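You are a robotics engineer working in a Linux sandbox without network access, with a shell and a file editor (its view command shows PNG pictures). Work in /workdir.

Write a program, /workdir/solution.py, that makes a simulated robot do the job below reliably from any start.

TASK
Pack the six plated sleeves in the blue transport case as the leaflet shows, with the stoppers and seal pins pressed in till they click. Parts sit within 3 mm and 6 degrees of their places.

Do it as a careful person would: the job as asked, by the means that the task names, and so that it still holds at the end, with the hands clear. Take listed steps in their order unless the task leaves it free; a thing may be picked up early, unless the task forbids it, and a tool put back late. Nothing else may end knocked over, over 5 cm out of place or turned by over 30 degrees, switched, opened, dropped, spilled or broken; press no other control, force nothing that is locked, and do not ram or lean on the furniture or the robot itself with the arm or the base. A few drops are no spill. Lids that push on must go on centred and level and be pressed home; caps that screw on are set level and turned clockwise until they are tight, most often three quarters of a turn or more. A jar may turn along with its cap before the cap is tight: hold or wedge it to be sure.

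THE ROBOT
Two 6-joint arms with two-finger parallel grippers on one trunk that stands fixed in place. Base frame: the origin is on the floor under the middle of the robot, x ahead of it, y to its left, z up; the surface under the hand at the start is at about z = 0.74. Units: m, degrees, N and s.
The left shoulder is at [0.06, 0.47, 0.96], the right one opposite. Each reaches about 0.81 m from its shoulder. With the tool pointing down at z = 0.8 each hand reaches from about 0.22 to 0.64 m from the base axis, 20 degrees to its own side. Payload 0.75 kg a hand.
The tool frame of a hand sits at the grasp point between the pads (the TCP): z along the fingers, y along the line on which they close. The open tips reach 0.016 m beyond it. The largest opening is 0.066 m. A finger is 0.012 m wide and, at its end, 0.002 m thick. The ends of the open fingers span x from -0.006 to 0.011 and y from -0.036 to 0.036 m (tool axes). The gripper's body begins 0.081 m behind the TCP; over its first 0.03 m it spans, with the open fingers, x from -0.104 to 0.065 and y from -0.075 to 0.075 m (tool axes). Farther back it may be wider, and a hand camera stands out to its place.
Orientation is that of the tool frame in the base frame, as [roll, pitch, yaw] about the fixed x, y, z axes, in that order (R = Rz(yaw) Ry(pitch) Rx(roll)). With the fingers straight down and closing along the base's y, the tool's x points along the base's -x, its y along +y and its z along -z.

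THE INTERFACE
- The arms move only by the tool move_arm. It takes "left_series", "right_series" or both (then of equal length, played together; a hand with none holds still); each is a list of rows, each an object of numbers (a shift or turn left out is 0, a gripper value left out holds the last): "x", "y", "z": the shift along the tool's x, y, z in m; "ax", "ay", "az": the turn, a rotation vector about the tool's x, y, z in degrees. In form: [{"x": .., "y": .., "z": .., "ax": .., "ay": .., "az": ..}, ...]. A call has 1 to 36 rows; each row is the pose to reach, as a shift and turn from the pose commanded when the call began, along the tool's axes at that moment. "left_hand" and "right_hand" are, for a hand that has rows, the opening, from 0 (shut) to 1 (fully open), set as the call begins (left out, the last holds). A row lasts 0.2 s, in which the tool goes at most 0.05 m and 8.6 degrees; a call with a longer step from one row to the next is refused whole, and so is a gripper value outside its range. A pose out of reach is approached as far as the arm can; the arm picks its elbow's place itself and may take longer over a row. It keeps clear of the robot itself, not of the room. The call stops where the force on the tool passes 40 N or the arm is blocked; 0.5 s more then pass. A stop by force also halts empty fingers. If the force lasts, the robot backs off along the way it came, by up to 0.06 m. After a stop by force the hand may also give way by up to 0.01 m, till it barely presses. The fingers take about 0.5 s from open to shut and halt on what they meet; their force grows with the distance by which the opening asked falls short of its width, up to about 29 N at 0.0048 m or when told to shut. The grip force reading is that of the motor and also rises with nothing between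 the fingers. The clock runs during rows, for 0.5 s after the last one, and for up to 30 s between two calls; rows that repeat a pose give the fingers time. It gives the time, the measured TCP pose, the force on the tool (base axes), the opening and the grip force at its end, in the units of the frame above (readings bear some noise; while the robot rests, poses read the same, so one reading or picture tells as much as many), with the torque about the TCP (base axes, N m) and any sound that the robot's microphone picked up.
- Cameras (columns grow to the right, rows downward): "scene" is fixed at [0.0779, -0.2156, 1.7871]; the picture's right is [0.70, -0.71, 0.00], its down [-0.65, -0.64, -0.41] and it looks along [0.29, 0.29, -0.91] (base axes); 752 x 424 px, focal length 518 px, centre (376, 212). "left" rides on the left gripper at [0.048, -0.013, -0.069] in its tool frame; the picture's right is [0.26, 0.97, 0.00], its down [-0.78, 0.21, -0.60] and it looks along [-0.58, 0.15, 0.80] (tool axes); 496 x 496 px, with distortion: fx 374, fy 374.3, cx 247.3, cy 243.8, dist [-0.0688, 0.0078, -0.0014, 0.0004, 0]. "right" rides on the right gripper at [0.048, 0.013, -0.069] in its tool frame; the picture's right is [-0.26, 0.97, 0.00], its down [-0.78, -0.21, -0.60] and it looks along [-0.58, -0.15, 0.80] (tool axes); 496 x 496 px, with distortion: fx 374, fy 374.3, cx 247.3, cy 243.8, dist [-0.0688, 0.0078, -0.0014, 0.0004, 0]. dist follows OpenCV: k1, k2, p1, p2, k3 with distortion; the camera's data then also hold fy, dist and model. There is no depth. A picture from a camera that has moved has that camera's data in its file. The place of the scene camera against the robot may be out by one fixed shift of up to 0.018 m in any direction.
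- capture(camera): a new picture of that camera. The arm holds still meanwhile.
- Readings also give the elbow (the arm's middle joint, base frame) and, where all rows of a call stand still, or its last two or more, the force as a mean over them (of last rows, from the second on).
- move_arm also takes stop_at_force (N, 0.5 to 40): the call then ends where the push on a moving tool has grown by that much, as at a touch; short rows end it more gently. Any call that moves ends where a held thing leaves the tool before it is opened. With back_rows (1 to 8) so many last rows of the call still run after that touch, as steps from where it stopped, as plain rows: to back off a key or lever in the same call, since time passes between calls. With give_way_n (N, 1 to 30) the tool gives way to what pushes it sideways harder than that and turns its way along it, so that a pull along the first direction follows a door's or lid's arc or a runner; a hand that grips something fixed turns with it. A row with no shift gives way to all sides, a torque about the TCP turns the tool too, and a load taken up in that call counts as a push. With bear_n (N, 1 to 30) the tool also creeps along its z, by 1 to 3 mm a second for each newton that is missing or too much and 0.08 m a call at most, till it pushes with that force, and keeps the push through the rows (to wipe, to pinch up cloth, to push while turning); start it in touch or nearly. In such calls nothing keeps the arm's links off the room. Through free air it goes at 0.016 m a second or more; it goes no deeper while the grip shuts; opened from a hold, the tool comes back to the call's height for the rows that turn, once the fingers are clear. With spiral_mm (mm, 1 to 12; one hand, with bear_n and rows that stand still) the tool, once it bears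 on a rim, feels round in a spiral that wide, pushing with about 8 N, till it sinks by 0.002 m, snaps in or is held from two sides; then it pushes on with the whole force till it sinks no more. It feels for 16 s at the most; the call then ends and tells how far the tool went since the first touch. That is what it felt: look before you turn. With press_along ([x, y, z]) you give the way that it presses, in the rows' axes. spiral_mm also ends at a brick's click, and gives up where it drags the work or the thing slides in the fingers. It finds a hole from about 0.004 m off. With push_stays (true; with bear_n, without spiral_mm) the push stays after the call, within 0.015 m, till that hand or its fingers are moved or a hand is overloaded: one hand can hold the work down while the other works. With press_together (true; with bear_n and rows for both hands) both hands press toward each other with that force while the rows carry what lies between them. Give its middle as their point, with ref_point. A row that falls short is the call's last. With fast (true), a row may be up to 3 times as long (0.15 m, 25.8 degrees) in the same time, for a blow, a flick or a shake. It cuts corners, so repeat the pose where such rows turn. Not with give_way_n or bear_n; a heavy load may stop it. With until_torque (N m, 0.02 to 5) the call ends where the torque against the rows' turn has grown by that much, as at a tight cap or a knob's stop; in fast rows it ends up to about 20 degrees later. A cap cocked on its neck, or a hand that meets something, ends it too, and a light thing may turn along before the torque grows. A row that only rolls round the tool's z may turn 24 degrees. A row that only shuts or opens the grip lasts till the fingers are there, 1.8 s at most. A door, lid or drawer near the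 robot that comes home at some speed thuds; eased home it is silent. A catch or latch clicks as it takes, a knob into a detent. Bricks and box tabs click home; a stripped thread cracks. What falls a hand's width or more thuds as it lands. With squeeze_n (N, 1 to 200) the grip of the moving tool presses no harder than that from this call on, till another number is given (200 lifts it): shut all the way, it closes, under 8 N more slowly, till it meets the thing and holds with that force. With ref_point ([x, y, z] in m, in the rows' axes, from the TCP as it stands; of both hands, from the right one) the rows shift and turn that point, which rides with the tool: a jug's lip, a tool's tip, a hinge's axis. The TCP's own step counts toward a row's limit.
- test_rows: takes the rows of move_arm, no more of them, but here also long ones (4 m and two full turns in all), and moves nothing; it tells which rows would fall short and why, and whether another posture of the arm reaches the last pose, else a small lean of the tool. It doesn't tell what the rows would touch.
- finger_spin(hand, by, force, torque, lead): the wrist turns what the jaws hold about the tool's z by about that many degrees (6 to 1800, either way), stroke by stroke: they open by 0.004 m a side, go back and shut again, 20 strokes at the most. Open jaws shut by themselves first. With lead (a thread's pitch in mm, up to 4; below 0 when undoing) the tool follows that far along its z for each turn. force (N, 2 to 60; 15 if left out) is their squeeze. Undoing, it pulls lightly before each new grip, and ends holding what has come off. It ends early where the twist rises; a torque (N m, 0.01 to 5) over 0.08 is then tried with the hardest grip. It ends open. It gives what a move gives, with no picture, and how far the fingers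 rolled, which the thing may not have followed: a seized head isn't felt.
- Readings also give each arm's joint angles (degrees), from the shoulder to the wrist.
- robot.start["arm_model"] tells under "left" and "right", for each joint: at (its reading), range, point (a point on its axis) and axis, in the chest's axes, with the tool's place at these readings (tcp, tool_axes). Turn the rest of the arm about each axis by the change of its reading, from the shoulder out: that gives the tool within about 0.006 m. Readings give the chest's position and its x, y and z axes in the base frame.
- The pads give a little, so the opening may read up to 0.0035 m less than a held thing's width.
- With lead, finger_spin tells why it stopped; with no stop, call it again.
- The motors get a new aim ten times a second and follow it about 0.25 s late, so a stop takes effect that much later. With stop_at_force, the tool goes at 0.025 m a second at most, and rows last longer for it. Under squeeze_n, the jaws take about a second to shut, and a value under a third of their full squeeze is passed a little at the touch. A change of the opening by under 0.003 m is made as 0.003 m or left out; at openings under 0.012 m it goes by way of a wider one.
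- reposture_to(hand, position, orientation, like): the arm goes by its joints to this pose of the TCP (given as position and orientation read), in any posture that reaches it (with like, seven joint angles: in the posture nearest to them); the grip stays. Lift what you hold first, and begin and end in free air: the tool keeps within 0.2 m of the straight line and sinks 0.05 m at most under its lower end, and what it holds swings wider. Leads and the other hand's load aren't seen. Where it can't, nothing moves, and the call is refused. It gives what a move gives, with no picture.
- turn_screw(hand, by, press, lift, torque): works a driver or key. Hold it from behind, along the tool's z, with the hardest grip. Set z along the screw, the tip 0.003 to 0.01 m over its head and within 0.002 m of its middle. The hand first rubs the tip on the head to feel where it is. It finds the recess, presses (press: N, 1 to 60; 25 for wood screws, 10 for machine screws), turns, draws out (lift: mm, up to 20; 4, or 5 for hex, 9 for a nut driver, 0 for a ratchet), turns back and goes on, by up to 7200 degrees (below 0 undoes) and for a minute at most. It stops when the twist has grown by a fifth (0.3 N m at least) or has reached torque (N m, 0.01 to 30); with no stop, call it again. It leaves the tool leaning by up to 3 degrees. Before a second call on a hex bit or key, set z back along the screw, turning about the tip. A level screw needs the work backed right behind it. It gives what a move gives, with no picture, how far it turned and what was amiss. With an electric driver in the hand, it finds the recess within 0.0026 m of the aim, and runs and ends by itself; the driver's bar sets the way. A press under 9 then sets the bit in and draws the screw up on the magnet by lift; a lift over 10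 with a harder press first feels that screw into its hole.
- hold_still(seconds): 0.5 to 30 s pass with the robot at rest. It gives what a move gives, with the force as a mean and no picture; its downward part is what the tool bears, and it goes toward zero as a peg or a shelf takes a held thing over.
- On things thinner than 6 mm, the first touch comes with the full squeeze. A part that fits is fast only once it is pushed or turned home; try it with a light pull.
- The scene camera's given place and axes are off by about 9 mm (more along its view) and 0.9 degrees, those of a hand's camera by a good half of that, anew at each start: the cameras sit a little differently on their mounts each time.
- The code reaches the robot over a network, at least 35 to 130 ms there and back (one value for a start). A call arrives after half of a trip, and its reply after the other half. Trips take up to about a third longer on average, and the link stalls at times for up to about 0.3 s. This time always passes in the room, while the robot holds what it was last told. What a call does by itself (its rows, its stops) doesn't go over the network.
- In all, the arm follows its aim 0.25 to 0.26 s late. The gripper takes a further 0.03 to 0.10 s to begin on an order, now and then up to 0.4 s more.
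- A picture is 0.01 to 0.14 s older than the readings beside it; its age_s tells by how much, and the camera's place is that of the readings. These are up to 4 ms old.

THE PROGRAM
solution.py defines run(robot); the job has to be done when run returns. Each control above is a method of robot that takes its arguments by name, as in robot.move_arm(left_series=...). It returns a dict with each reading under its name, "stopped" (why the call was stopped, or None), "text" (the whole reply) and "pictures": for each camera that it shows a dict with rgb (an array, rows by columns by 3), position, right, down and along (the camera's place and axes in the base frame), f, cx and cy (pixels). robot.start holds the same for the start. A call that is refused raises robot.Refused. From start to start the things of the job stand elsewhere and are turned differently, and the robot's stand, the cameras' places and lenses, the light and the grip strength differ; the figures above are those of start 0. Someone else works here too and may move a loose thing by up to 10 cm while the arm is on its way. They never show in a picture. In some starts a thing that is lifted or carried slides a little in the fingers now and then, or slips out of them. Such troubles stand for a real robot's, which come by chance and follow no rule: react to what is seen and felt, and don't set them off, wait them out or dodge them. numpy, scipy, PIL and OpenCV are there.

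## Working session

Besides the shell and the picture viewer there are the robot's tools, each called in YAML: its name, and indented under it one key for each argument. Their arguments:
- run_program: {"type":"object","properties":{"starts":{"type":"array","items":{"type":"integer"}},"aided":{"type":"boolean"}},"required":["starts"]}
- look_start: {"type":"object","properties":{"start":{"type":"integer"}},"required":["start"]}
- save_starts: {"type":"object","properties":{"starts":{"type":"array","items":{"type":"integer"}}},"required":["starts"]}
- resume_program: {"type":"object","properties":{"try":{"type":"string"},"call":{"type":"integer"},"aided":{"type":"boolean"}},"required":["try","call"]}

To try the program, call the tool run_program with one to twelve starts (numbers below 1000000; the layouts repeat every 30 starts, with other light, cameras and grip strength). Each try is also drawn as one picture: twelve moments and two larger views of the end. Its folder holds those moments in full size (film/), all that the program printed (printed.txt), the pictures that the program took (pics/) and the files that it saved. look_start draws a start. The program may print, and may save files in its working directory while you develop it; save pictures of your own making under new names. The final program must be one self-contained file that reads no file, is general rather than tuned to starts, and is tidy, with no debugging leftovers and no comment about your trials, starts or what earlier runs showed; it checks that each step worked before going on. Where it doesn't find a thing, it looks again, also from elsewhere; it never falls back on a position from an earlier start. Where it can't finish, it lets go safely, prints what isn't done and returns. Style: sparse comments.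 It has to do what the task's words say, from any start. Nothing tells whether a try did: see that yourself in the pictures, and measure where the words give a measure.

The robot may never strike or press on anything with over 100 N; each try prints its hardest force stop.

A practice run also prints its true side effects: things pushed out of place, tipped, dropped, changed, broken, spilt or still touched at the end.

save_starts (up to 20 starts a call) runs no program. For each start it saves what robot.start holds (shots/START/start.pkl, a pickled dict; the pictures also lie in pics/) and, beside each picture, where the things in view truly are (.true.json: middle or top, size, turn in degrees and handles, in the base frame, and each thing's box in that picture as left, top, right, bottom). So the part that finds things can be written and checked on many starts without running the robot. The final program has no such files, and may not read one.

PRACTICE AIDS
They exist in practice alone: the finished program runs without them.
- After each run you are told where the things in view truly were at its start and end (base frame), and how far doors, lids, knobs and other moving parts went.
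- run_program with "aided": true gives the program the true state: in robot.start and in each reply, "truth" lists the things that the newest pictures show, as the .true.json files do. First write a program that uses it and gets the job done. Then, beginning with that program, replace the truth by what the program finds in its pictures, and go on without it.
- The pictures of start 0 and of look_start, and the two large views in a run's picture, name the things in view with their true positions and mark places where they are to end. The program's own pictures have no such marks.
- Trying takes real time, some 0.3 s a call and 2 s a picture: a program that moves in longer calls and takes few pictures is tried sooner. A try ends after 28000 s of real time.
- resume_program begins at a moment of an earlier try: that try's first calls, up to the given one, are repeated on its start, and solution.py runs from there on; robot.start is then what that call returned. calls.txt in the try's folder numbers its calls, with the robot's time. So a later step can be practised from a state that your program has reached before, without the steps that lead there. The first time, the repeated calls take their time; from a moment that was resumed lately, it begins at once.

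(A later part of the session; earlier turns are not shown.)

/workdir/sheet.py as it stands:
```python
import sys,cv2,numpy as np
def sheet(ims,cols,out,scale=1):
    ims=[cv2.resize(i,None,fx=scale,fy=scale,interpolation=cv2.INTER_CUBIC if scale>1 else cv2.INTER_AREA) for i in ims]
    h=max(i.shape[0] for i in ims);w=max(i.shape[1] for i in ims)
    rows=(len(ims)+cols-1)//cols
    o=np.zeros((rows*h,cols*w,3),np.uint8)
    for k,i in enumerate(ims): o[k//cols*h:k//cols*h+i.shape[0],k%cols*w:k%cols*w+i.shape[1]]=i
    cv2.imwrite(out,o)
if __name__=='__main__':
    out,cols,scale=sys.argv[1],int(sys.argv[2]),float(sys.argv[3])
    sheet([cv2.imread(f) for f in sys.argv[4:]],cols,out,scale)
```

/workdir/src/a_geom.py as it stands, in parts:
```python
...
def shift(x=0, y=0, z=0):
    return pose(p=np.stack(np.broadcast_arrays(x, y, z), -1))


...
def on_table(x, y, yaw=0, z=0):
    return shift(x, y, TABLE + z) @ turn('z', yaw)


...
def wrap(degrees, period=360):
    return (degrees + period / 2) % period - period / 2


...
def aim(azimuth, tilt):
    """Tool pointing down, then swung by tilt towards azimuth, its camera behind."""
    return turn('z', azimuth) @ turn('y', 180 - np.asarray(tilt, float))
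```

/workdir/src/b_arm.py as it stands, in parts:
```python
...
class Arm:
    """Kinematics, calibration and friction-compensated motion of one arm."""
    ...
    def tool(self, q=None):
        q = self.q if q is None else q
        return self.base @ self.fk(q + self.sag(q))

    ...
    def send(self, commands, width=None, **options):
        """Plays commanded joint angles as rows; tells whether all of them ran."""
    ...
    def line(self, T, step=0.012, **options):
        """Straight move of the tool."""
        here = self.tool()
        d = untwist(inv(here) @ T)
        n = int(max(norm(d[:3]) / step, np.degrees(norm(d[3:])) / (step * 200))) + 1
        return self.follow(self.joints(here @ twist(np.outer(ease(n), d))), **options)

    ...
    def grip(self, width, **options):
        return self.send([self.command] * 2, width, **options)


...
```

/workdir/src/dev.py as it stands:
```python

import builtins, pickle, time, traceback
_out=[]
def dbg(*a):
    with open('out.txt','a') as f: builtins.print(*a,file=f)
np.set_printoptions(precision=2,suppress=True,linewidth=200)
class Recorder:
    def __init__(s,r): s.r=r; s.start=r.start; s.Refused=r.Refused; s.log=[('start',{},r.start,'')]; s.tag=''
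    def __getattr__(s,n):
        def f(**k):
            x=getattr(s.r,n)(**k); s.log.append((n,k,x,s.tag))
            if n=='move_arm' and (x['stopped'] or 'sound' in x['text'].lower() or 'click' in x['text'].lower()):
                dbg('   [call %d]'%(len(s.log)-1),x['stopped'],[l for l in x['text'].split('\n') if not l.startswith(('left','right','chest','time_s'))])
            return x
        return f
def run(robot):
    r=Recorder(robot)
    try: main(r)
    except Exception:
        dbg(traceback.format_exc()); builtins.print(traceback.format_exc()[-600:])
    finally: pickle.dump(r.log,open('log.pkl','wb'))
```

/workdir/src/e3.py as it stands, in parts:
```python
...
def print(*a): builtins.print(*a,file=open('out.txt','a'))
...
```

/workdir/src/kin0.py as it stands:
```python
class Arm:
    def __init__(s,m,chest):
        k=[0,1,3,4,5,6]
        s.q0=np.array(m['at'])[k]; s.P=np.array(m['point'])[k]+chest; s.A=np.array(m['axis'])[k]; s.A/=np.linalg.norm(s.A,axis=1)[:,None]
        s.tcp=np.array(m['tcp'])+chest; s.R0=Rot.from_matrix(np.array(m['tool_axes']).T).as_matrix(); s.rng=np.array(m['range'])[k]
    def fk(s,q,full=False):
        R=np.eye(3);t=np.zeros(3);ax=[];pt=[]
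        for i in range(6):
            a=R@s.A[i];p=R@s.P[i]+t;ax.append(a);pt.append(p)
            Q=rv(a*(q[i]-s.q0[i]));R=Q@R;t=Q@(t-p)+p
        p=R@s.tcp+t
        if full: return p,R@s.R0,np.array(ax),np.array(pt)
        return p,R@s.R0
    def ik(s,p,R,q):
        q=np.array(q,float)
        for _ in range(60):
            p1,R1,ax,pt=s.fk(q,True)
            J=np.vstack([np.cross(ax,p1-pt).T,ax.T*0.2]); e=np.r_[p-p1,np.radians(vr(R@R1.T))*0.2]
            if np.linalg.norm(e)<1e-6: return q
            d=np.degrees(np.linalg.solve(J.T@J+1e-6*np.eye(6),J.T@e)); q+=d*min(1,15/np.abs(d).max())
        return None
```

```bash
cd /workdir && cat src/vis0.py; cat an2.py
```

```text
import cv2
from scipy.spatial import ConvexHull
PAD=14
def pose(R=None,p=(0,0,0)):
    T=np.eye(4); T[:3,3]=p
    if R is not None: T[:3,:3]=R
    return T
def inv(T): return pose(T[:3,:3].T,-T[:3,:3].T@T[:3,3])
def app(T,X): return np.asarray(X)@T[:3,:3].T+T[:3,3]
def twist(x): return pose(Rot.from_rotvec(x[3:]).as_matrix(),x[:3])
def untwist(T): return np.r_[T[:3,3],Rot.from_matrix(T[:3,:3]).as_rotvec()]
def box(x0,x1,y0,y1,z0,z1): return np.array([[x,y,z] for x in(x0,x1) for y in(y0,y1) for z in(z0,z1)])
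class View:
    def __init__(s,pic):
        rgb=pic['rgb']; s.f=pic['f']; s.fy=pic.get('fy',s.f); s.cx,s.cy=pic['cx'],pic['cy']
        if 'dist' in pic:
            K=np.array([[s.f,0,s.cx],[0,s.fy,s.cy],[0,0,1]]); s.cx+=PAD; s.cy+=PAD
            K2=K.copy(); K2[:2,2]+=PAD
            mx,my=cv2.initUndistortRectifyMap(K,np.array(pic['dist'],float),None,K2,(rgb.shape[1]+2*PAD,rgb.shape[0]+2*PAD),cv2.CV_32FC1)
            s.valid=(mx>1)&(my>1)&(mx<rgb.shape[1]-2)&(my<rgb.shape[0]-2)
            rgb=cv2.remap(rgb,mx,my,cv2.INTER_CUBIC,borderMode=cv2.BORDER_REPLICATE)
        else: s.valid=np.ones(rgb.shape[:2],bool)
        s.rgb=rgb; s.im=cv2.GaussianBlur(rgb.astype(np.float32),(0,0),0.7); s.h,s.w=rgb.shape[:2]
        s.read=pose(Rot.from_matrix(np.array([pic['right'],pic['down'],pic['along']]).T).as_matrix(),pic['position'])
    def px(s,X): return np.stack([X[...,0]/X[...,2]*s.f+s.cx,X[...,1]/X[...,2]*s.fy+s.cy],-1)
def sample(im,uv): return cv2.remap(im,uv[...,0].astype(np.float32),uv[...,1].astype(np.float32),cv2.INTER_LINEAR,borderMode=cv2.BORDER_REPLICATE)
def outline(v,solids,T,step=4):
    hulls=[];X=[];N=[];own=[];par=[]
    for k,V in enumerate(solids):
        C=app(T,V)
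        if C[:,2].min()<0.02: hulls.append(None); continue
        u=v.px(C); i=cv2.convexHull(u.astype(np.float32),returnPoints=False)[:,0]; j=np.roll(i,-1)
        d=u[j]-u[i]; L=np.linalg.norm(d,axis=1)+1e-9; n=np.c_[d[:,1],-d[:,0]]/L[:,None]
        if (n*(u[i]-u[i].mean(0))).sum()<0: n=-n
        hulls.append((n,(n*u[i]).sum(1)))
        cum=np.r_[0,np.cumsum(L)]; t=np.arange(step/2,cum[-1],step); e=np.searchsorted(cum,t)-1; a=(t-cum[e])/L[e]
        X.append(V[i[e]]*(1-a[:,None])+V[j[e]]*a[:,None]); N.append(n[e]); own.append(np.full(len(e),k)); par.append(np.c_[i[e],j[e],a])
    X,N,own,par=map(np.concatenate,(X,N,own,par)); u=v.px(app(T,X))+N*1.5; keep=np.ones(len(X),bool)
    for k,h in enumerate(hulls):
        if h is not None: keep&=(own==k)|((u@h[0].T-h[1]).max(1)>0)
    return X[keep],N[keep],own[keep],par[keep]
def blueness(c): return (c[...,2]-c[...,0])/(c[...,2]+c[...,0]+12)
def measure(v,u,n,reach,free):
    t=np.arange(-reach-4,reach+4.1); P=u[:,None]+n[:,None]*t[None,:,None]; tg=n[:,::-1]*[1,-1]
    c=sum(sample(v.im,P+k*tg[:,None]) for k in(-1.2,0,1.2))/3
    ok=sample(free.astype(np.float32),P)>0.99
    b=blueness(c); s=np.clip((b-0.0)/0.1,-1,1); cs=np.cumsum(s,1)
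    score=(cs[:,3:-4]-np.c_[np.zeros(len(u)),cs[:,:-8]])-(cs[:,7:]-cs[:,3:-4])
    k=np.argmax(score-0.05*np.abs(t[3:-4]),1); r=np.arange(len(u)); good=score[r,k]>5
    idx=k[:,None]+np.arange(8); w=c[r[:,None],idx]; good&=ok[r[:,None],idx].all(1)
    a,z=w[:,:2].mean(1),w[:,-2:].mean(1); d=a-z; d=d-d.mean(1,keepdims=True)*0.7
    f=((w-z[:,None])*d[:,None]).sum(2)/(((a-z)*d).sum(1)[:,None]+1e-6)
    return t[k]+np.clip(f,-.3,1.3).sum(1)-0.5,good
def fit(v,solids,T,free,info=None,reaches=(24,12,6,3,3)):
    T0=T.copy(); info=np.diag([1/.02**2]*3+[1/.1**2]*3) if info is None else info
    for reach in reaches:
        X,N,own,par=outline(v,solids,T); u=v.px(app(T,X)); off,good=measure(v,u,N,reach,free)
        X,N,own,par=X[good],N[good],own[good],par[good]; m=(N*u[good]).sum(1)+off[good]
        for it in range(5):
            C=app(T,X); r=(N*v.px(C)).sum(1)-m
            g=np.c_[N[:,0]*v.f,N[:,1]*v.fy,-(N[:,0]*v.f*C[:,0]+N[:,1]*v.fy*C[:,1])/C[:,2]]/C[:,2:]@T[:3,:3]
            J=np.c_[g,np.cross(X,g)]; sc=max(reach/4,0.6); w=1/(1+(r/sc)**2)/sc**2*0.2
            H=J.T@(J*w[:,None]); T=T@twist(-np.linalg.solve(H+info,J.T@(w*r)+info@untwist(inv(T0)@T)))
    return T,H,dict(X=X,N=N,m=m,r=r,own=own,par=par,n=len(good))
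def draw(v,solids,T,f=None,scale=2):
    im=cv2.resize((255*(v.rgb/255.)**.7).astype(np.uint8)[...,::-1],None,fx=scale,fy=scale,interpolation=cv2.INTER_CUBIC)
    X,N,_,_=outline(v,solids,T,2)
    for p in (v.px(app(T,X))+.5)*scale-.5: cv2.circle(im,tuple(np.round(p).astype(int).tolist()),0,(0,255,255),-1)
    if f is not None:
        for p in (v.px(app(T,f['X']))-f['N']*f['r'][:,None]+.5)*scale-.5: cv2.circle(im,tuple(np.round(p).astype(int).tolist()),1,(0,0,255),-1)
    return im
exec(open('src/xlib.py').read()); exec(open('src/kin0.py').read()); exec(open('src/vis0.py').read())
from sheet import sheet
from scipy.optimize import least_squares
np.set_printoptions(precision=2,suppress=True,linewidth=190)
names='a b ta tb tz la lb lz0 lz1 gw gz lga lgb'.split()
P0=np.array([69,46.5,67,44.5,34,73,50.5,15,18,12,18,69,46.5])
def case(P):
    a,b,ta,tb,tz,la,lb,lz0,lz1,gw,gz,lga,lgb=P/1000
    return [np.vstack([box(-a,a,-b,b,0,tz),box(-ta,ta,-tb,tb,.04,.04)]),box(-la,la,-lgb,lgb,lz0,lz1),box(-lga,lga,-lb,lb,lz0,lz1),box(-.109,.109,-gw,gw,0,gz)]
def init(v,solids,T,free):
    m=np.zeros((v.h,v.w),np.uint8)
    for V in solids: cv2.fillConvexPoly(m,cv2.convexHull(np.round(v.px(app(T,V))).astype(np.int32)),1)
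    b=np.where(free,np.clip(blueness(v.im)/.1,-1,1),0).astype(np.float32)
    s=cv2.matchTemplate(cv2.copyMakeBorder(b[::4,::4],20,20,20,20,cv2.BORDER_CONSTANT,value=0),m[::4,::4].astype(np.float32),cv2.TM_CCORR)
    dy,dx=(np.array(np.unravel_index(s.argmax(),s.shape))-20)*4
    return pose(Rot.from_rotvec([-dy/v.f,dx/v.f,0]).as_matrix())@T
if __name__=='__main__':
  D=[]
  for st in(11,23,8):
    L=pickle.load(open(f'runs/005_start{st}/log.pkl','rb')); S=pickle.load(open(f'shots/{st}/start.pkl','rb'))
    t=[t for t in L[0]['truth'] if t['name']=='transport case'][0]; W=pose(rv([0,0,t['yaw']]),t['centre'][:2]+[.74])
    for h in('left','right'):
        idx=[i for i,d in enumerate(L) if h in d.get('pictures',{})]
        vs=[View(L[i]['pictures'][h]) for i in idx]
        mx=np.percentile([v.im.max(2) for v in vs[:22]],85,axis=0); free=cv2.erode(((mx>95)&vs[0].valid).astype(np.uint8),np.ones((7,7)))>0
        for i,v in zip(idx,vs):
            T=init(v,case(P0),inv(v.read)@W,free); T,H,f=fit(v,case(P0),T,free)
            D.append(dict(st=st,h=h,v=v,T=T,f=f,free=free,W=W,d=L[i-1],tag=L[i]['tag'],S=S))
  P=P0.astype(float)
  for rnd in range(4):
    Hs=np.eye(len(P))*.3; gs=(P-P0)*.3; sol=case(P); dsol=[case(P+np.eye(len(P))[k]) for k in range(len(P))]
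    for d in D:
        if d['tag']!='rand': continue
        v=d['v'];d['T'],H,f=fit(v,sol,d['T'],d['free'],reaches=(4,3)); T=d['T'];d['f']=f
        pts=lambda so:np.array([so[o][int(i)]*(1-a)+so[o][int(j)]*a for o,(i,j,a) in zip(f['own'],f['par'])])
        res=lambda X,T:(f['N']*v.px(app(T,X))).sum(1)-f['m']
        X=pts(sol);r=res(X,T);w=1/(1+(r/.5)**2)
        Jp=np.array([res(pts(s),T)-r for s in dsol]).T; Jt=np.array([res(X,T@twist(e*1e-4))-r for e in np.eye(6)]).T
        Jp=Jp-Jt@np.linalg.solve(Jt.T@(Jt*w[:,None]),Jt.T@(Jp*w[:,None]))
        Hs+=Jp.T@(Jp*w[:,None]); gs+=Jp.T@(w*r)
    P-=np.linalg.solve(Hs,gs); print(dict(zip(names,P.round(2).tolist())),np.median([np.median(np.abs(d['f']['r'])) for d in D]))
  for d in D: d['T'],d['H'],d['f']=fit(d['v'],case(P),d['T'],d['free'],reaches=(4,3,3))
  sheet([draw(d['v'],case(P),d['T'],d['f'],1) for d in D if d['tag']=='rand'][::22],3,'v/a.png')
  pickle.dump([{k:(x.read if k=='v' else x) for k,x in d.items() if k not in('free',)}|{'S':{k:x for k,x in d['S'].items() if k!='pictures'}} for d in D],open('calib.pkl','wb'))
```

```bash
cd /workdir && cat src/e5.py src/e3.py; ls runs/004_start7 runs/004_start7/pics | head -80; cat shots/0/*.true.json 2>/dev/null | head -30; ls shots/0 shots/0/pics
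```

```text
def main(robot):
    A=Arm(robot,'left')
    A.line(shift(.45,.15,.9)@aim(-40,10),.04); A.send([A.command]*5)
    c0=A.command.copy(); q0=A.q.copy(); dbg(q0, c0-q0)
    for j,st in((0,.05),(1,.15),(2,.1),(3,.06),(4,.06)):
        out=[]
        for k in list(range(1,17))+list(range(15,-9,-1))+[-4,0]:
            c=c0.copy(); c[j]+=k*st; A.send([c]); out.append(A.q-q0)
        out=np.array(out); dbg('joint',j,'step',st,' '.join('%.2f'%v for v in out[:,j])); dbg('   others sd',out.std(0))
    for j in(0,1,2,4):
      for d in(3,-3):
        c=A.command.copy(); c[j]+=d; A.send([c]); o=[(c-A.q)[j]]
        for k in range(4): A.send([c]); o.append((c-A.q)[j])
        dbg('creep',j,d,np.array(o))
    for j in(0,1,2,4):
      for d in(3,-3):
        c=A.command.copy(); c[j]+=d; A.send(list(np.linspace(A.command,c,16))); o=[(c-A.q)[j]]
        for k in range(3): A.send([c]); o.append((c-A.q)[j])
        dbg('slow',j,d,np.array(o))
    amp=np.array([.2,.9,.55,.2,.2,.2]); rng=np.random.default_rng(0)
    for k in range(10):
        c=c0+rng.normal(0,.3,6); env=np.linspace(1.6,.3,14)*(-1)**np.arange(14)
        A.send([c+amp*e for e in env for _ in range(2)]+[c]); dbg('dither',c-A.q,(A.fk(c)-A.fk(A.q))[:3,3]*1000)
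import builtins
def print(*a): builtins.print(*a,file=open('out.txt','a'))
def run(robot):
    x=X(robot); rng=np.random.default_rng(2)
    C=np.array([t['centre'] for t in robot.start['truth'] if t['name']=='transport case'][0])
    for h,o,sg in(('left','right',1),('right','left',-1)):
        x.go(o,[0.28,-0.4*sg,1.0],tool(0))
        A=Arm(robot.start['arm_model'][h],np.array(robot.start['chest position']))
        q=np.array(x.last[h+'_joint angles'])[[0,1,3,4,5,6]]
        az=np.degrees(np.arctan2(C[1]-0.47*sg,C[0]-0.06))
        n=0
        while n<14:
            R=tool(az+rng.uniform(-30,30),rng.uniform(-15,35),0)@rv([rng.uniform(-12,12),0,0])@rv([0,0,rng.uniform(-90,60) if n<10 else rng.uniform(90,160)])
            p=x.viewpose(h,C+np.r_[rng.uniform(-.02,.02,2),0],rng.uniform(.2,.3),R)
            q1=A.ik(p,R,q)
            if q1 is None or p[2]<0.87 or q1[2]<25 or abs(q1[3])>70 or q1[4]<20 or q1[4]>120 or abs(q1[5])>170 or (p+R@[-.104,0,-.08])[2]<0.88 or (p+R@[.065,0,-.07])[2]<0.87 or (p+R@[-.104,0,-.08])[0]>0.66: continue
            q=q1;n+=1
            x.go(h,p,R,tag='rand',hold=1); x.cap(h,'rand')
        x.go(h,[0.45,0.3*sg,1.0],tool(-20*sg))
        x.go(h,[0.6,0.25*sg,1.15],tool(-20*sg,50))
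        for g in(1,.8,.6,.4,.2,0.05,0):
            x.go(h,[0.6,0.25*sg,1.15],tool(-20*sg,50),grip=g,hold=4,tag='fing'); x.cap(h,'fing')
        x.go(h,[0.45,0.3*sg,1.0],tool(-20*sg),grip=1)
    P=np.array([0.50,0.16,0.93])
    for spin,tilt,grip in((0,0,1),(45,0,1),(90,0,1),(135,0,1),(-45,0,1),(-90,0,1),(-135,0,1),(0,35,1),(90,35,1),(-90,35,1),(90,0,0),(-90,0,0),(0,0,0)):
        R=tool(-35,tilt,spin)
        if abs(spin)>80 and tilt==0: x.go('left',P,tool(-35,0,0))
        if abs(spin)>80 and tilt: x.go('left',P,tool(-35,tilt,0))
        x.go('left',P,R,grip=grip,hold=2,tag='shape')
        for Rr in(tool(70,40),):
            x.view('right',P-R[:,2]*0.08,0.36,Rr,'shape')
    x.save()
runs/004_start7:
calls.txt
film
film.png
log.pkl
pics
printed.txt
solution.py

runs/004_start7/pics:
000_left.json
000_left.png
000_right.json
000_right.png
000_scene.json
000_scene.png
003_left.json
003_left.png
006_left.json
006_left.png
008_left.json
008_left.png
011_left.json
011_left.png
014_left.json
014_left.png
016_left.json
016_left.png
019_left.json
019_left.png
021_left.json
021_left.png
023_left.json
023_left.png
027_left.json
027_left.png
029_left.json
029_left.png
033_right.json
033_right.png
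035_right.json
035_right.png
038_right.json
038_right.png
040_right.json
040_right.png
042_right.json
042_right.png
045_right.json
045_right.png
048_right.json
048_right.png
049_scene.json
049_scene.png
shots/0:
pics
start.pkl

shots/0/pics:
000_left.json
000_left.png
000_left.true.json
000_right.json
000_right.png
000_right.true.json
000_scene.json
000_scene.png
000_scene.true.json
```

View /workdir/start0/pics/000_scene.png

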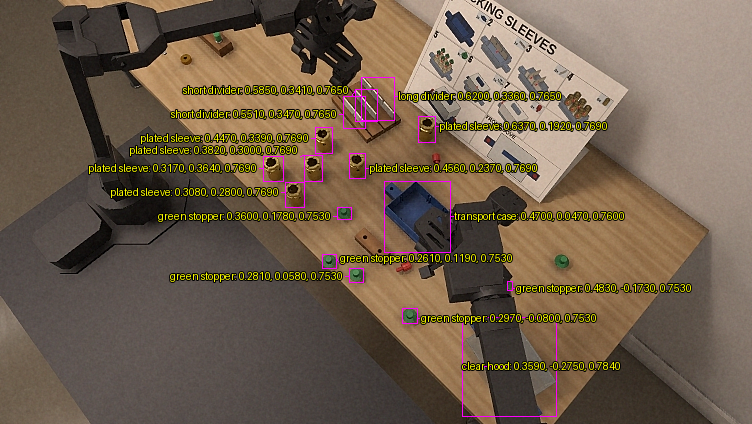

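```bash
cd /workdir && P=runs/004_start7/pics; python3 sheet.py v/a.png 3 1.0 $P/003_left.png $P/006_left.png $P/008_left.png $P/011_left.png $P/014_left.png $P/016_left.png $P/019_left.png $P/021_left.png $P/023_left.png; python3 sheet.py v/b.png 3 1.0 $P/027_left.png $P/029_left.png $P/033_right.png $P/035_right.png $P/038_right.png $P/040_right.png $P/042_right.png $P/045_right.png $P/048_right.png; cat sheet.py; cat shots/0/pics/000_scene.true.json | head -c 1500
```

```text
import sys,cv2,numpy as np
def sheet(ims,cols,out,scale=1):
    ims=[cv2.resize(i,None,fx=scale,fy=scale,interpolation=cv2.INTER_CUBIC if scale>1 else cv2.INTER_AREA) for i in ims]
    h=max(i.shape[0] for i in ims);w=max(i.shape[1] for i in ims)
    rows=(len(ims)+cols-1)//cols
    o=np.zeros((rows*h,cols*w,3),np.uint8)
    for k,i in enumerate(ims): o[k//cols*h:k//cols*h+i.shape[0],k%cols*w:k%cols*w+i.shape[1]]=i
    cv2.imwrite(out,o)
if __name__=='__main__':
    out,cols,scale=sys.argv[1],int(sys.argv[2]),float(sys.argv[3])
    sheet([cv2.imread(f) for f in sys.argv[4:]],cols,out,scale)
{"time_s": 0.0, "things": [{"name": "transport case", "centre": [0.47, 0.047, 0.76], "size": [0.218, 0.101, 0.04], "yaw": -92.0, "tilt": 0, "foot_top_z": [0.74, 0.78], "box": [384, 181, 450, 252]}, {"name": "long divider", "centre": [0.62, 0.336, 0.765], "size": [0.131, 0.003, 0.034], "yaw": -99.0, "tilt": 0, "foot_top_z": [0.748, 0.782], "box": [361, 77, 394, 120]}, {"name": "short divider", "centre": [0.551, 0.347, 0.765], "size": [0.086, 0.003, 0.034], "yaw": -99.0, "tilt": 0, "foot_top_z": [0.748, 0.782], "box": [343, 96, 365, 128]}, {"name": "short divider", "centre": [0.585, 0.341, 0.765], "size": [0.086, 0.003, 0.034], "yaw": -99.0, "tilt": 0, "foot_top_z": [0.748, 0.782], "box": [355, 89, 377, 121]},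 {"name": "plated sleeve", "centre": [0.382, 0.3, 0.769], "size": [0.034, 0.034, 0.058], "yaw": -156.0, "tilt": 0, "foot_top_z": [0.74, 0.798], "box": [304, 155, 322, 181]}, {"name": "plated sleeve", "centre": [0.447, 0.339, 0.769], "size": [0.034, 0.034, 0.058], "yaw": 55.0, "tilt": 0, "foot_top_z": [0.74, 0.798], "box": [315, 127, 332, 153]}, {"name": "plated sleeve", "centre": [0.456, 0.237, 0.769], "size": [0.034, 0.034, 0.058], "yaw": 55.0, "tilt": 0, "foot_top_z": [0.74, 0.798], "box": [349, 153, 365, 178]}, {"name": "plated sleeve", "centre": [0.308, 0.28, 0.769], "size": [0.034, 0.034, 0.058], "yaw": -2.0, "tilt": 0, "foot_top_z": [0.74, 0.798], "box": [285, 182, 304, 207]}, {"name": "plated sleeve", "centre": [0.637, 0.192, 0.769], "size": [0.034, 0.034, 0.058], "
```

View /workdir/v/a.png

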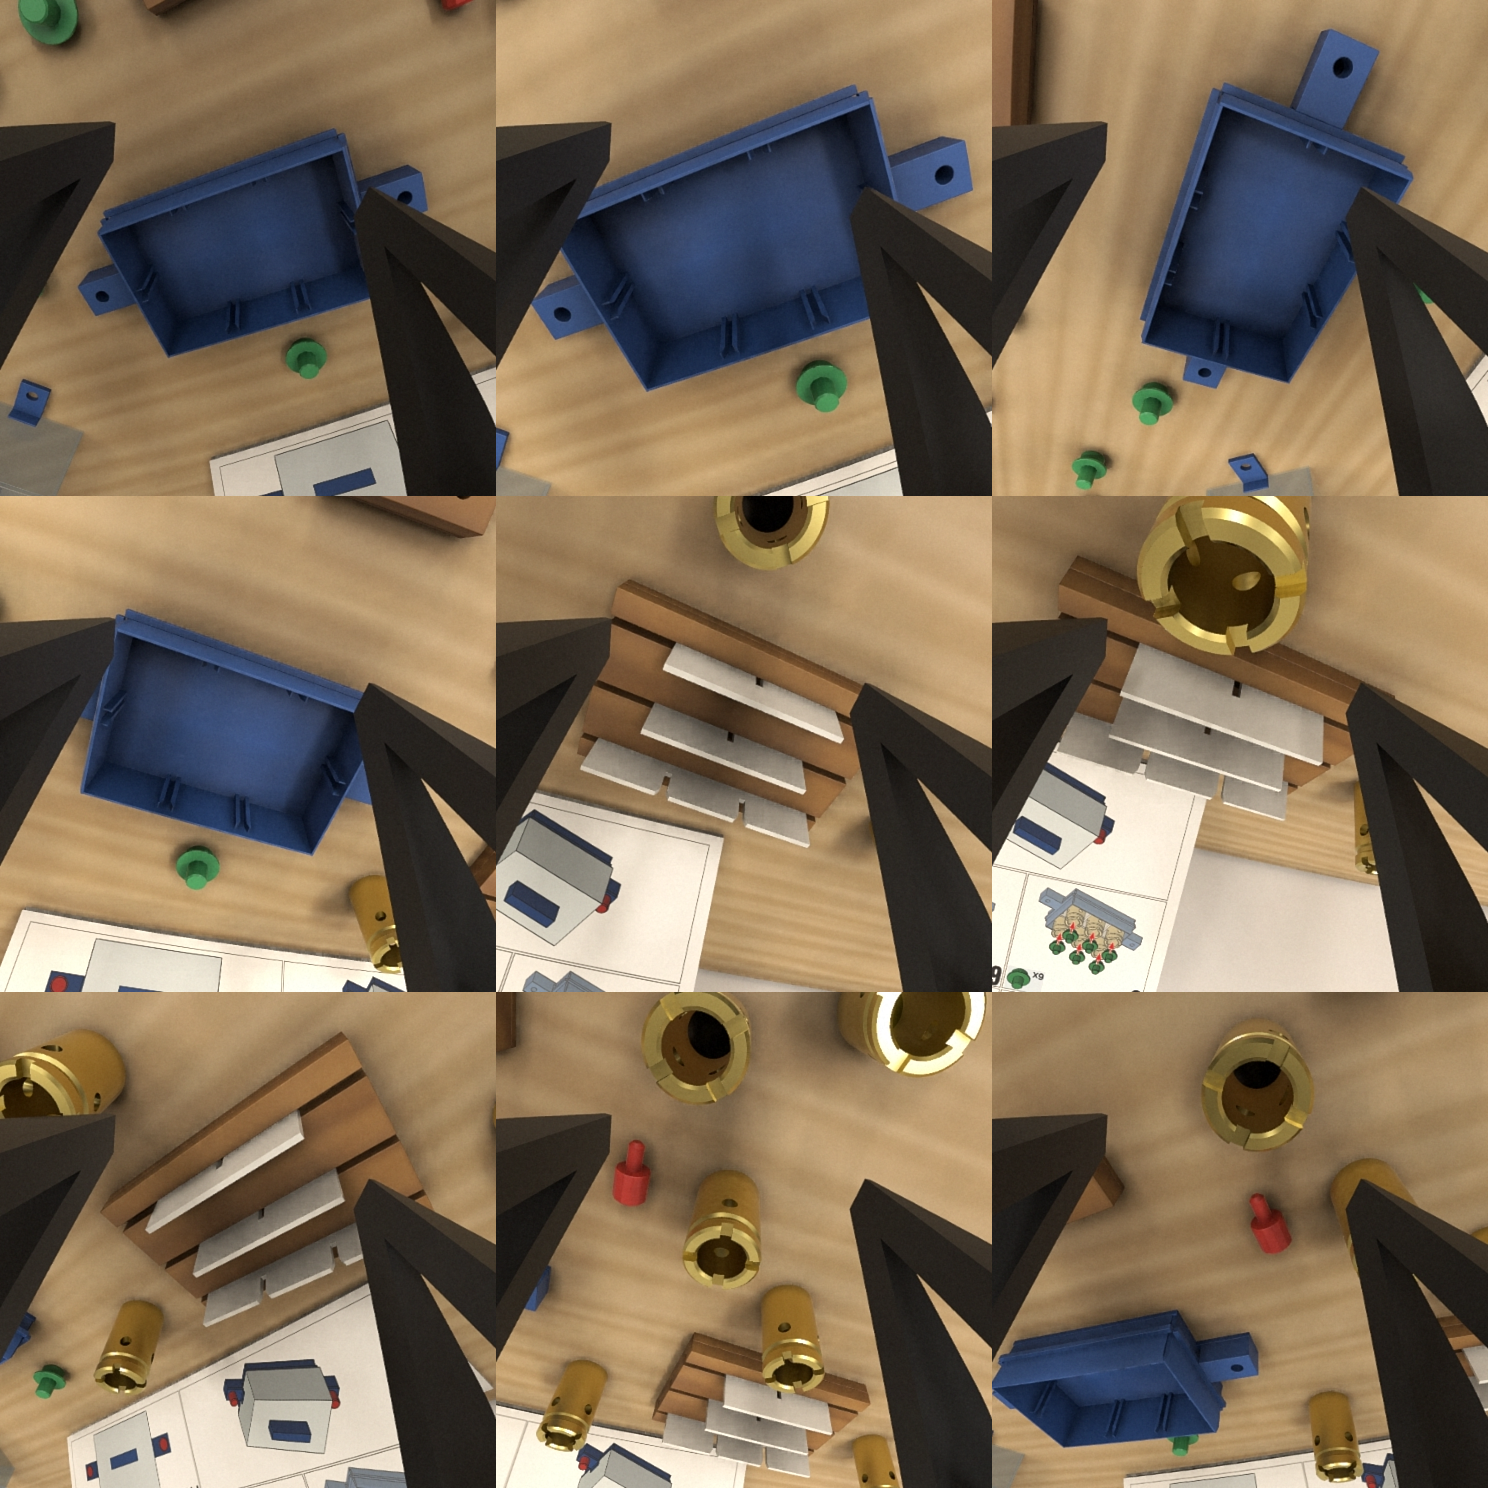

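View /workdir/v/b.png

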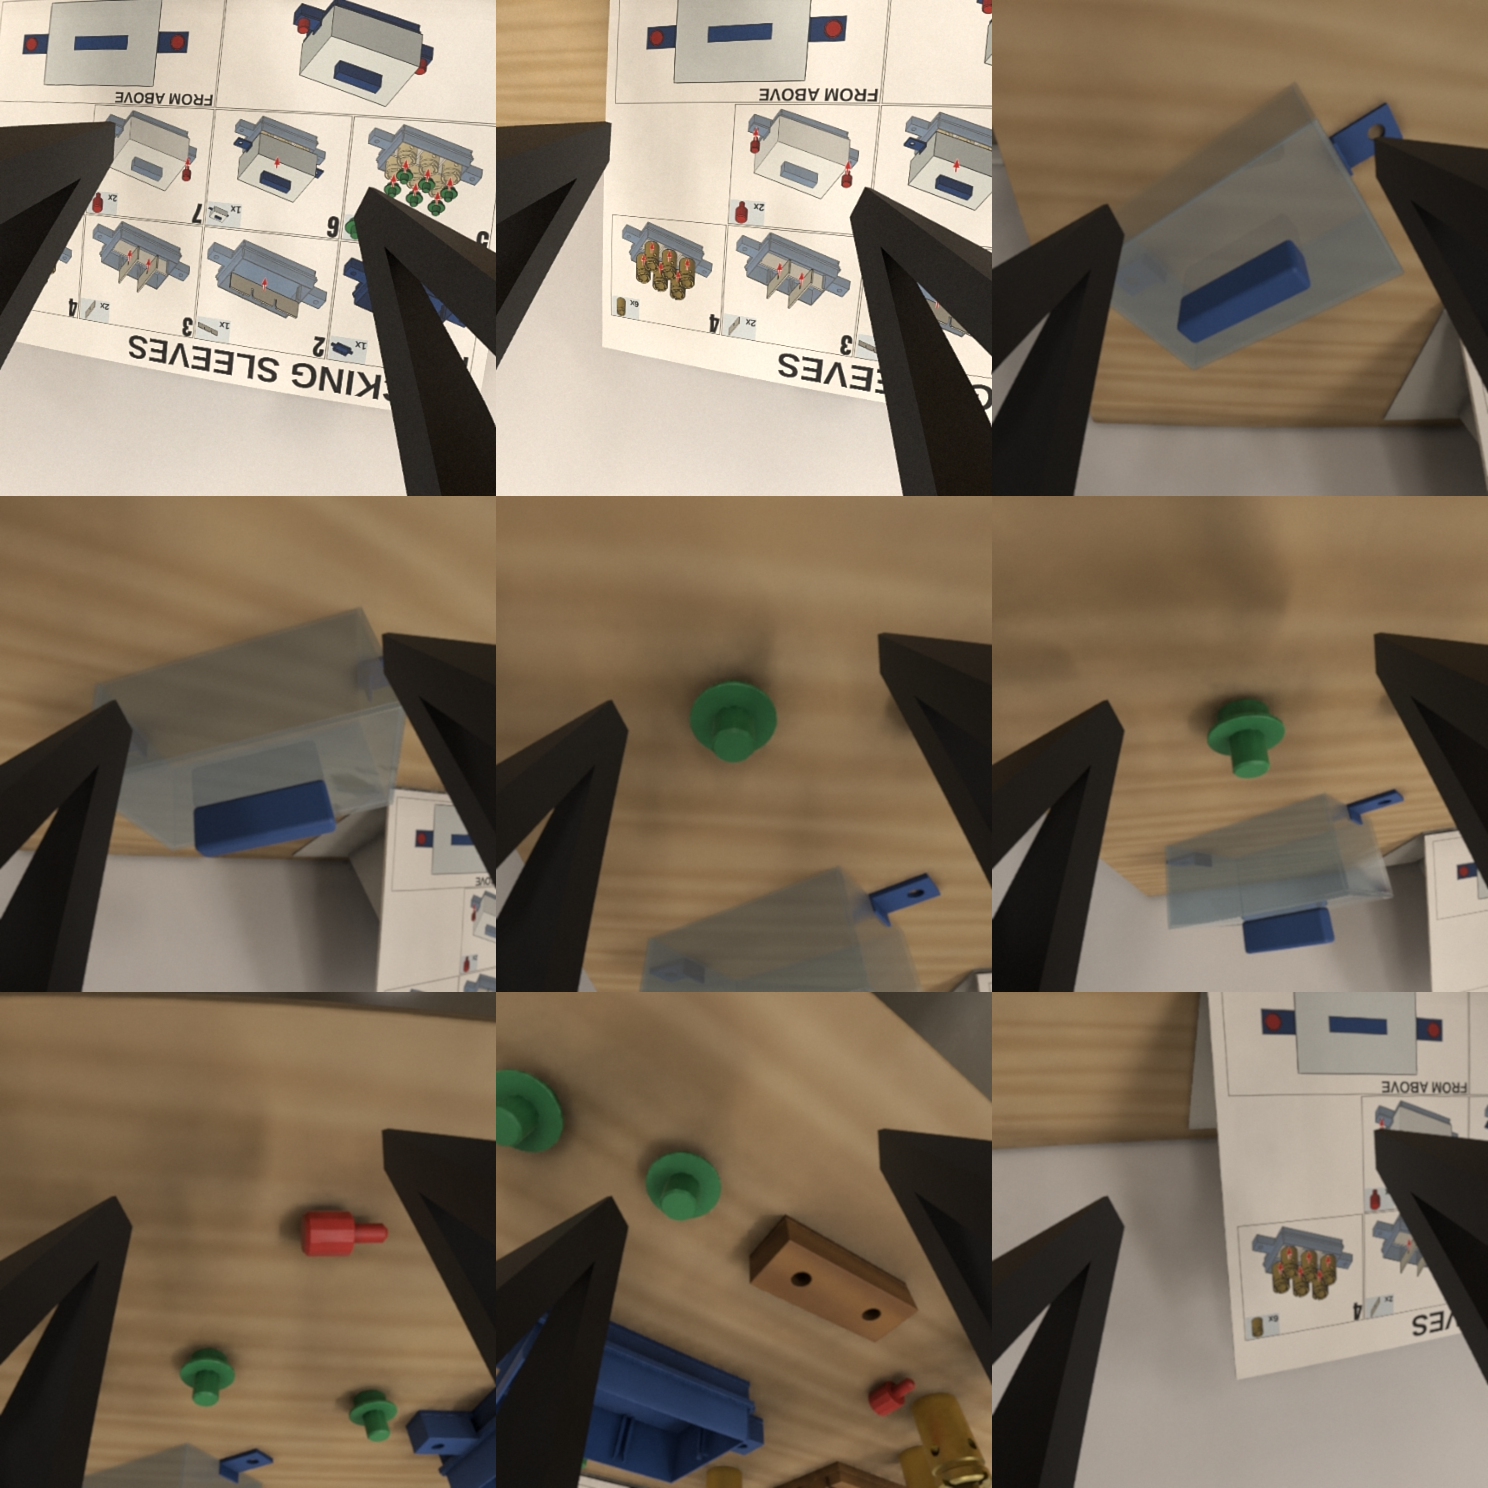

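```bash
cd /workdir && cat > lay.py <<'E'
import json,glob,numpy as np
def things(s):
    out=[]
    for c in('scene','left','right'):
        for t in json.load(open(f'shots/{s}/pics/000_{c}.true.json'))['things']:
            if not any(t['name']==o['name'] and t['centre']==o['centre'] for o in out): out.append(t)
    return out
if __name__=='__main__':
  for s in range(30):
    T=things(s); f=lambda n:' '.join('(%.2f %.2f %d)'%(t['centre'][0],t['centre'][1],t['yaw']) for t in T if t['name']==n)
    r=lambda n:max([min(np.hypot(t['centre'][0]-.06,t['centre'][1]-.47*g) for g in(1,-1)) for t in T if t['name']==n] or [0])
    print(s,'case',f('transport case'),'long',f('long divider'),'hood',f('clear hood'),'maxr sl %.2f st %.2f'%(r('plated sleeve'),r('green stopper')))
E
python3 lay.py
```

```text
0 case (0.47 0.05 -92) long (0.62 0.34 -99) hood (0.36 -0.28 -105) maxr sl 0.64 st 0.52
1 case (0.59 -0.05 -86) long (0.60 0.24 -91) hood (0.58 -0.31 118) maxr sl 0.68 st 0.56
2 case (0.51 0.12 -39) long (0.60 0.33 -90) hood (0.61 -0.23 -128) maxr sl 0.62 st 0.72
3 case (0.56 0.00 85) long (0.63 0.22 -90) hood (0.65 -0.30 159) maxr sl 0.53 st 0.60
4 case (0.51 -0.07 -168) long (0.58 0.21 -108) hood (0.67 -0.32 25) maxr sl 0.65 st 0.50
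5 case (0.55 0.00 88) long (0.58 0.31 -96) hood (0.57 -0.24 -90) maxr sl 0.63 st 0.52
6 case (0.56 0.00 -92) long (0.66 0.22 -95) hood (0.54 -0.36 117) maxr sl 0.73 st 0.69
7 case (0.50 0.08 85) long (0.62 0.36 -97) hood (0.61 -0.21 -52) maxr sl 0.60 st 0.66
8 case (0.46 -0.03 104) long (0.61 0.23 -82) hood (0.57 -0.30 -94) maxr sl 0.69 st 0.66
9 case (0.46 0.09 -92) long (0.62 0.33 -90) hood (0.69 -0.26 -47) maxr sl 0.63 st 0.68
10 case (0.56 0.08 -90) long (0.69 0.31 -96) hood (0.68 -0.12 90) maxr sl 0.56 st 0.61
11 case (0.46 -0.02 -95) long (0.61 0.26 -98) hood (0.60 -0.32 -91) maxr sl 0.70 st 0.72
12 case (0.50 0.13 -90) long (0.58 0.41 -97) hood (0.55 -0.14 -101) maxr sl 0.69 st 0.66
13 case (0.53 0.01 -169) long (0.59 0.30 -89) hood (0.53 -0.20 -50) maxr sl 0.65 st 0.52
14 case (0.54 0.03 22) long (0.60 0.25 -94) hood (0.56 -0.29 85) maxr sl 0.55 st 0.61
15 case (0.53 0.06 155) long (0.54 0.32 -87) hood (0.56 -0.31 18) maxr sl 0.46 st 0.56
16 case (0.62 0.07 94) long (0.65 0.44 -71) hood (0.67 -0.20 -96) maxr sl 0.58 st 0.61
17 case (0.56 -0.04 -51) long (0.59 0.22 -64) hood (0.60 -0.33 171) maxr sl 0.48 st 0.54
18 case (0.47 0.05 -89) long (0.62 0.32 -82) hood (0.59 -0.26 -84) maxr sl 0.74 st 0.68
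19 case (0.50 -0.03 -93) long (0.61 0.24 -94) hood (0.48 -0.30 68) maxr sl 0.66 st 0.73
20 case (0.52 0.01 -86) long (0.64 0.29 -70) hood (0.57 -0.32 7) maxr sl 0.66 st 0.56
21 case (0.50 0.03 -90) long (0.57 0.34 -69) hood (0.65 -0.30 151) maxr sl 0.70 st 0.68
22 case (0.51 0.07 -4) long (0.60 0.38 -68) hood (0.53 -0.20 -90) maxr sl 0.62 st 0.50
23 case (0.47 -0.03 -94) long (0.62 0.22 -101) hood (0.57 -0.36 77) maxr sl 0.44 st 0.66
24 case (0.52 0.01 -180) long (0.61 0.17 -87) hood (0.56 -0.33 -110) maxr sl 0.51 st 0.59
25 case (0.50 0.13 -90) long (0.56 0.41 -71) hood (0.57 -0.22 100) maxr sl 0.70 st 0.67
26 case (0.51 0.13 -89) long (0.57 0.34 -93) hood (0.53 -0.21 -158) maxr sl 0.53 st 0.73
27 case (0.52 0.01 -5) long (0.62 0.34 -106) hood (0.61 -0.22 -95) maxr sl 0.59 st 0.54
28 case (0.50 -0.22 -90) long (0.61 0.05 -86) hood (0.49 -0.52 -58) maxr sl 0.65 st 0.59
29 case (0.51 -0.15 -91) long (0.60 0.11 -88) hood (0.51 -0.46 -3) maxr sl 0.54 st 0.58
```

```bash
cd /workdir && cat > src/e6.py <<'E'
def main(robot):
    A=Arm(robot,'left'); B=Arm(robot,'right')
    B.line(shift(.3,-.35,1.0)@aim(10,0),.04)
    tr=lambda n:[t for t in robot.capture(camera='scene')['truth'] if t['name']==n]
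    def show(n): dbg(n,[(t['centre'],t['yaw'],t['tilt']) for t in tr(n)])
    t=tr('transport case')[0]; C=on_table(*t['centre'][:2],wrap(t['yaw']-90,180)+90)
    show('transport case')
    G=C@shift(.04,.045,.036)@aim(180,25)
    A.line(shift(z=.09)@G,.04,width=.03); robot.capture(camera='left')
    A.line(G); robot.capture(camera='left'); A.grip(0); dbg(A.width,A.squeeze,A.force,A.text); robot.capture(camera='left')
    A.line(shift(z=.05)@G); dbg('lift',A.width,A.force,A.tool()[:3,3]); robot.capture(camera='left'); show('transport case')
    H=shift(-.075,0.02,0)@G
    A.line(shift(z=.05)@H); A.line(H); A.grip(.03); A.line(shift(z=.12)@H); show('transport case')
    t=tr('long divider')[0]; show('long divider'); D=on_table(*t['centre'][:2],t['yaw'])
    G=D@shift(-.03,0,.042)@aim(0,15)
    A.line(shift(z=.1)@G,.03,width=.04); robot.capture(camera='left'); A.line(G);robot.capture(camera='left'); A.grip(0); dbg(A.width,A.squeeze,A.force);robot.capture(camera='left')
    show('long divider'); show('short divider')
    H=shift(-.02,0,0)@G
    A.line(H,.003); dbg('drag',A.force,A.tool()[:3,3]-G[:3,3]); show('long divider'); show('short divider');robot.capture(camera='left')
    A.grip(.03); A.line(shift(z=.12)@H); show('long divider'); show('short divider')
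    A.line(shift(.3,.45,1.0)@aim(0,0),.04)
E
cat src/a_geom.py src/b_arm.py src/e6.py src/dev.py > solution.py
```

```text
(no output)
```

run_program:
  starts: [5]
  aided: true

```text
start 5: the program ran to its end; ended at 47 s after 36 calls; force stops 0; side effects: none; picture: runs/009_start5/film.png
truly, at the start (base frame, m): transport case middle [0.545, 0.001, 0.76], turned 88.0 degrees; long divider middle [0.582, 0.306, 0.765], turned -96.0 degrees; short divider middle [0.513, 0.313, 0.765], turned -96.0 degrees; short divider middle [0.548, 0.309, 0.765], turned -96.0 degrees; plated sleeve middle [0.407, 0.173, 0.769], turned -162.0 degrees; plated sleeve middle [0.566, 0.447, 0.769], turned 8.0 degrees; plated sleeve middle [0.307, 0.354, 0.769], turned 99.0 degrees; plated sleeve middle [0.608, 0.168, 0.769], turned 10.0 degrees; plated sleeve middle [0.474, 0.164, 0.769], turned 74.0 degrees; plated sleeve middle [0.29, 0.165, 0.769], turned 174.0 degrees; clear hood middle [0.57, -0.24, 0.784], turned -90.0 degrees; green stopper middle [0.352, -0.206, 0.753], turned 113.0 degrees; green stopper middle [0.293, -0.187, 0.753], turned -22.0 degrees; green stopper middle [0.388, -0.062, 0.753], turned -80.0 degrees; green stopper middle [0.486, -0.338, 0.753], turned 96.0 degrees; green stopper middle [0.31, -0.3, 0.753], turned -116.0 degrees
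truly, at the end (base frame, m): transport case middle [0.472, 0.018, 0.76], turned 87.0 degrees; long divider middle [0.566, 0.308, 0.765], turned -96.0 degrees; short divider middle [0.496, 0.315, 0.765], turned -96.0 degrees; short divider middle [0.532, 0.311, 0.765], turned -96.0 degrees; plated sleeve middle [0.407, 0.173, 0.769], turned -162.0 degrees; plated sleeve middle [0.566, 0.447, 0.769], turned 8.0 degrees; plated sleeve middle [0.307, 0.354, 0.769], turned 99.0 degrees; plated sleeve middle [0.608, 0.168, 0.769], turned 10.0 degrees; plated sleeve middle [0.474, 0.164, 0.769], turned 74.0 degrees; plated sleeve middle [0.29, 0.165, 0.769], turned 174.0 degrees; clear hood middle [0.57, -0.24, 0.784], turned -90.0 degrees; green stopper middle [0.352, -0.206, 0.753], turned 113.0 degrees; green stopper middle [0.293, -0.187, 0.753], turned -22.0 degrees; green stopper middle [0.388, -0.062, 0.753], turned -80.0 degrees; green stopper middle [0.486, -0.338, 0.753], turned 96.0 degrees; green stopper middle [0.31, -0.3, 0.753], turned -116.0 degrees
```

```bash
cd /workdir && cat runs/009_start5/out.txt; ls runs/009_start5/pics | grep png | tr '\n' ' '; python3 sheet.py v/a.png 4 .75 $(ls runs/009_start5/pics/*left.png | tail -8)
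```

```text
transport case [([0.545, 0.001, 0.76], 88.0, 0)]
0.0061 33.7 [-5.5  4.1  5.1] time_s: 11.8
left_position: [0.5011, 0.0427, 0.7751]
left_orientation: [-179.4, 25.3, 88.5]
left_ft_force: [-5.5, 4.1, 5.1]
left_mean force: [-0.19, 0.03, 4.16]
left_moment: [-0.15, 0.02, 0.08]
left_grip_width: 0.0061
left_grasp_force: 33.7
left_joint angles: [37.5, 57.4, 0.0, 55.3, 25.4, 55.1, -66.6]
left_elbow: [0.2859, 0.297, 1.072]
right_position: [0.2982, -0.3515, 0.9982]
right_orientation: [179.6, 0.3, -170.3]
right_ft_force: [4.6, 2.0, 0.3]
right_mean force: [3.91, 2.4, 0.64]
right_moment: [-0.03, 0.08, 0.04]
right_grip_width: 0.0659
right_grasp_force: 0.2
right_joint angles: [26.2, -16.4, 0.0, 119.2, 0.3, 76.9, 16.4]
right_elbow: [0.035, -0.4819, 1.265]
left joints allow a turn about the tool's z of: [100.0, -240.0]
chest position: [-0.0001, -0.0001, 0.9599]
chest axes: [[1.0, 0.0, 0.0001], [0.0, 1.0, 0.0], [-0.0001, 0.0, 1.0]]
lift 0.0061 [ 2.5 -1.9 -7.5] [0.5  0.04 0.81]
transport case [([0.544, -0.001, 0.794], 87.0, 5)]
transport case [([0.472, 0.018, 0.76], 87.0, 0)]
long divider [([0.582, 0.306, 0.765], -96.0, 0)]
0.0019 32.6 [ 1.2 -0.4  5. ]
long divider [([0.584, 0.306, 0.765], -96.0, 2)]
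short divider [([0.515, 0.313, 0.765], -96.0, 0), ([0.55, 0.309, 0.765], -96.0, 0)]
drag [13.3 -2.1 -3.2] [-0.02  0.    0.  ]
long divider [([0.566, 0.309, 0.766], -96.0, 3)]
short divider [([0.496, 0.315, 0.765], -96.0, 0), ([0.532, 0.311, 0.765], -96.0, 0)]
long divider [([0.566, 0.308, 0.765], -96.0, 0)]
short divider [([0.496, 0.315, 0.765], -96.0, 0), ([0.532, 0.311, 0.765], -96.0, 0)]
000_left.png 000_right.png 000_scene.png 002_scene.png 003_scene.png 005_left.png 008_left.png 010_left.png 012_left.png 013_scene.png 020_scene.png 021_scene.png 022_scene.png 024_left.png 027_left.png 029_left.png 030_scene.png 031_scene.png 033_scene.png 034_scene.png 035_left.png 039_scene.png 040_scene.png 
```

View /workdir/v/a.png

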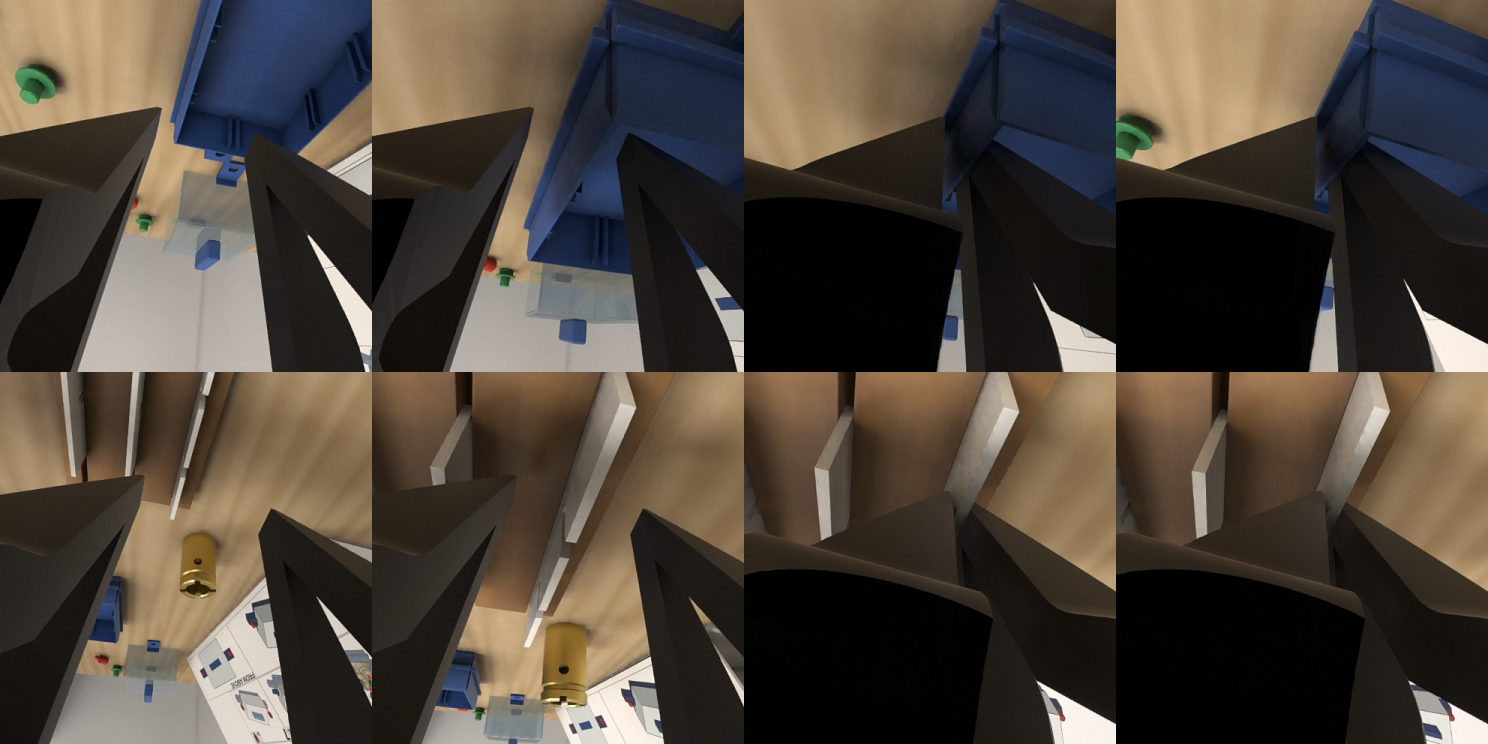

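```bash
cd /workdir && cat > src/e7.py <<'E'
def main(robot):
    A=Arm(robot,'left')
    A.line(shift(.45,.05,.9)@aim(-45,20),.04); A.send([A.command]*5)
    c0=A.command.copy(); q0=A.q.copy(); dbg(q0, c0-q0)
    for wig in (0,2):
      for j,st in((0,.05),(2,.08),(3,.06),(4,.06)):
        out=[]
        for k in list(range(1,15))+list(range(13,-7,-1))+[-3,0]:
            c=c0.copy(); c[j]+=k*st; A.send([c+[0,0,0,0,0,wig],c,c]); out.append(A.q-q0)
        out=np.array(out); dbg('wig',wig,'joint',j,'step',st,' '.join('%.2f'%v for v in out[:,j])); dbg('   others sd',out.std(0))
E
cat src/a_geom.py src/b_arm.py src/e7.py src/dev.py > solution.py
```

```text
(no output)
```

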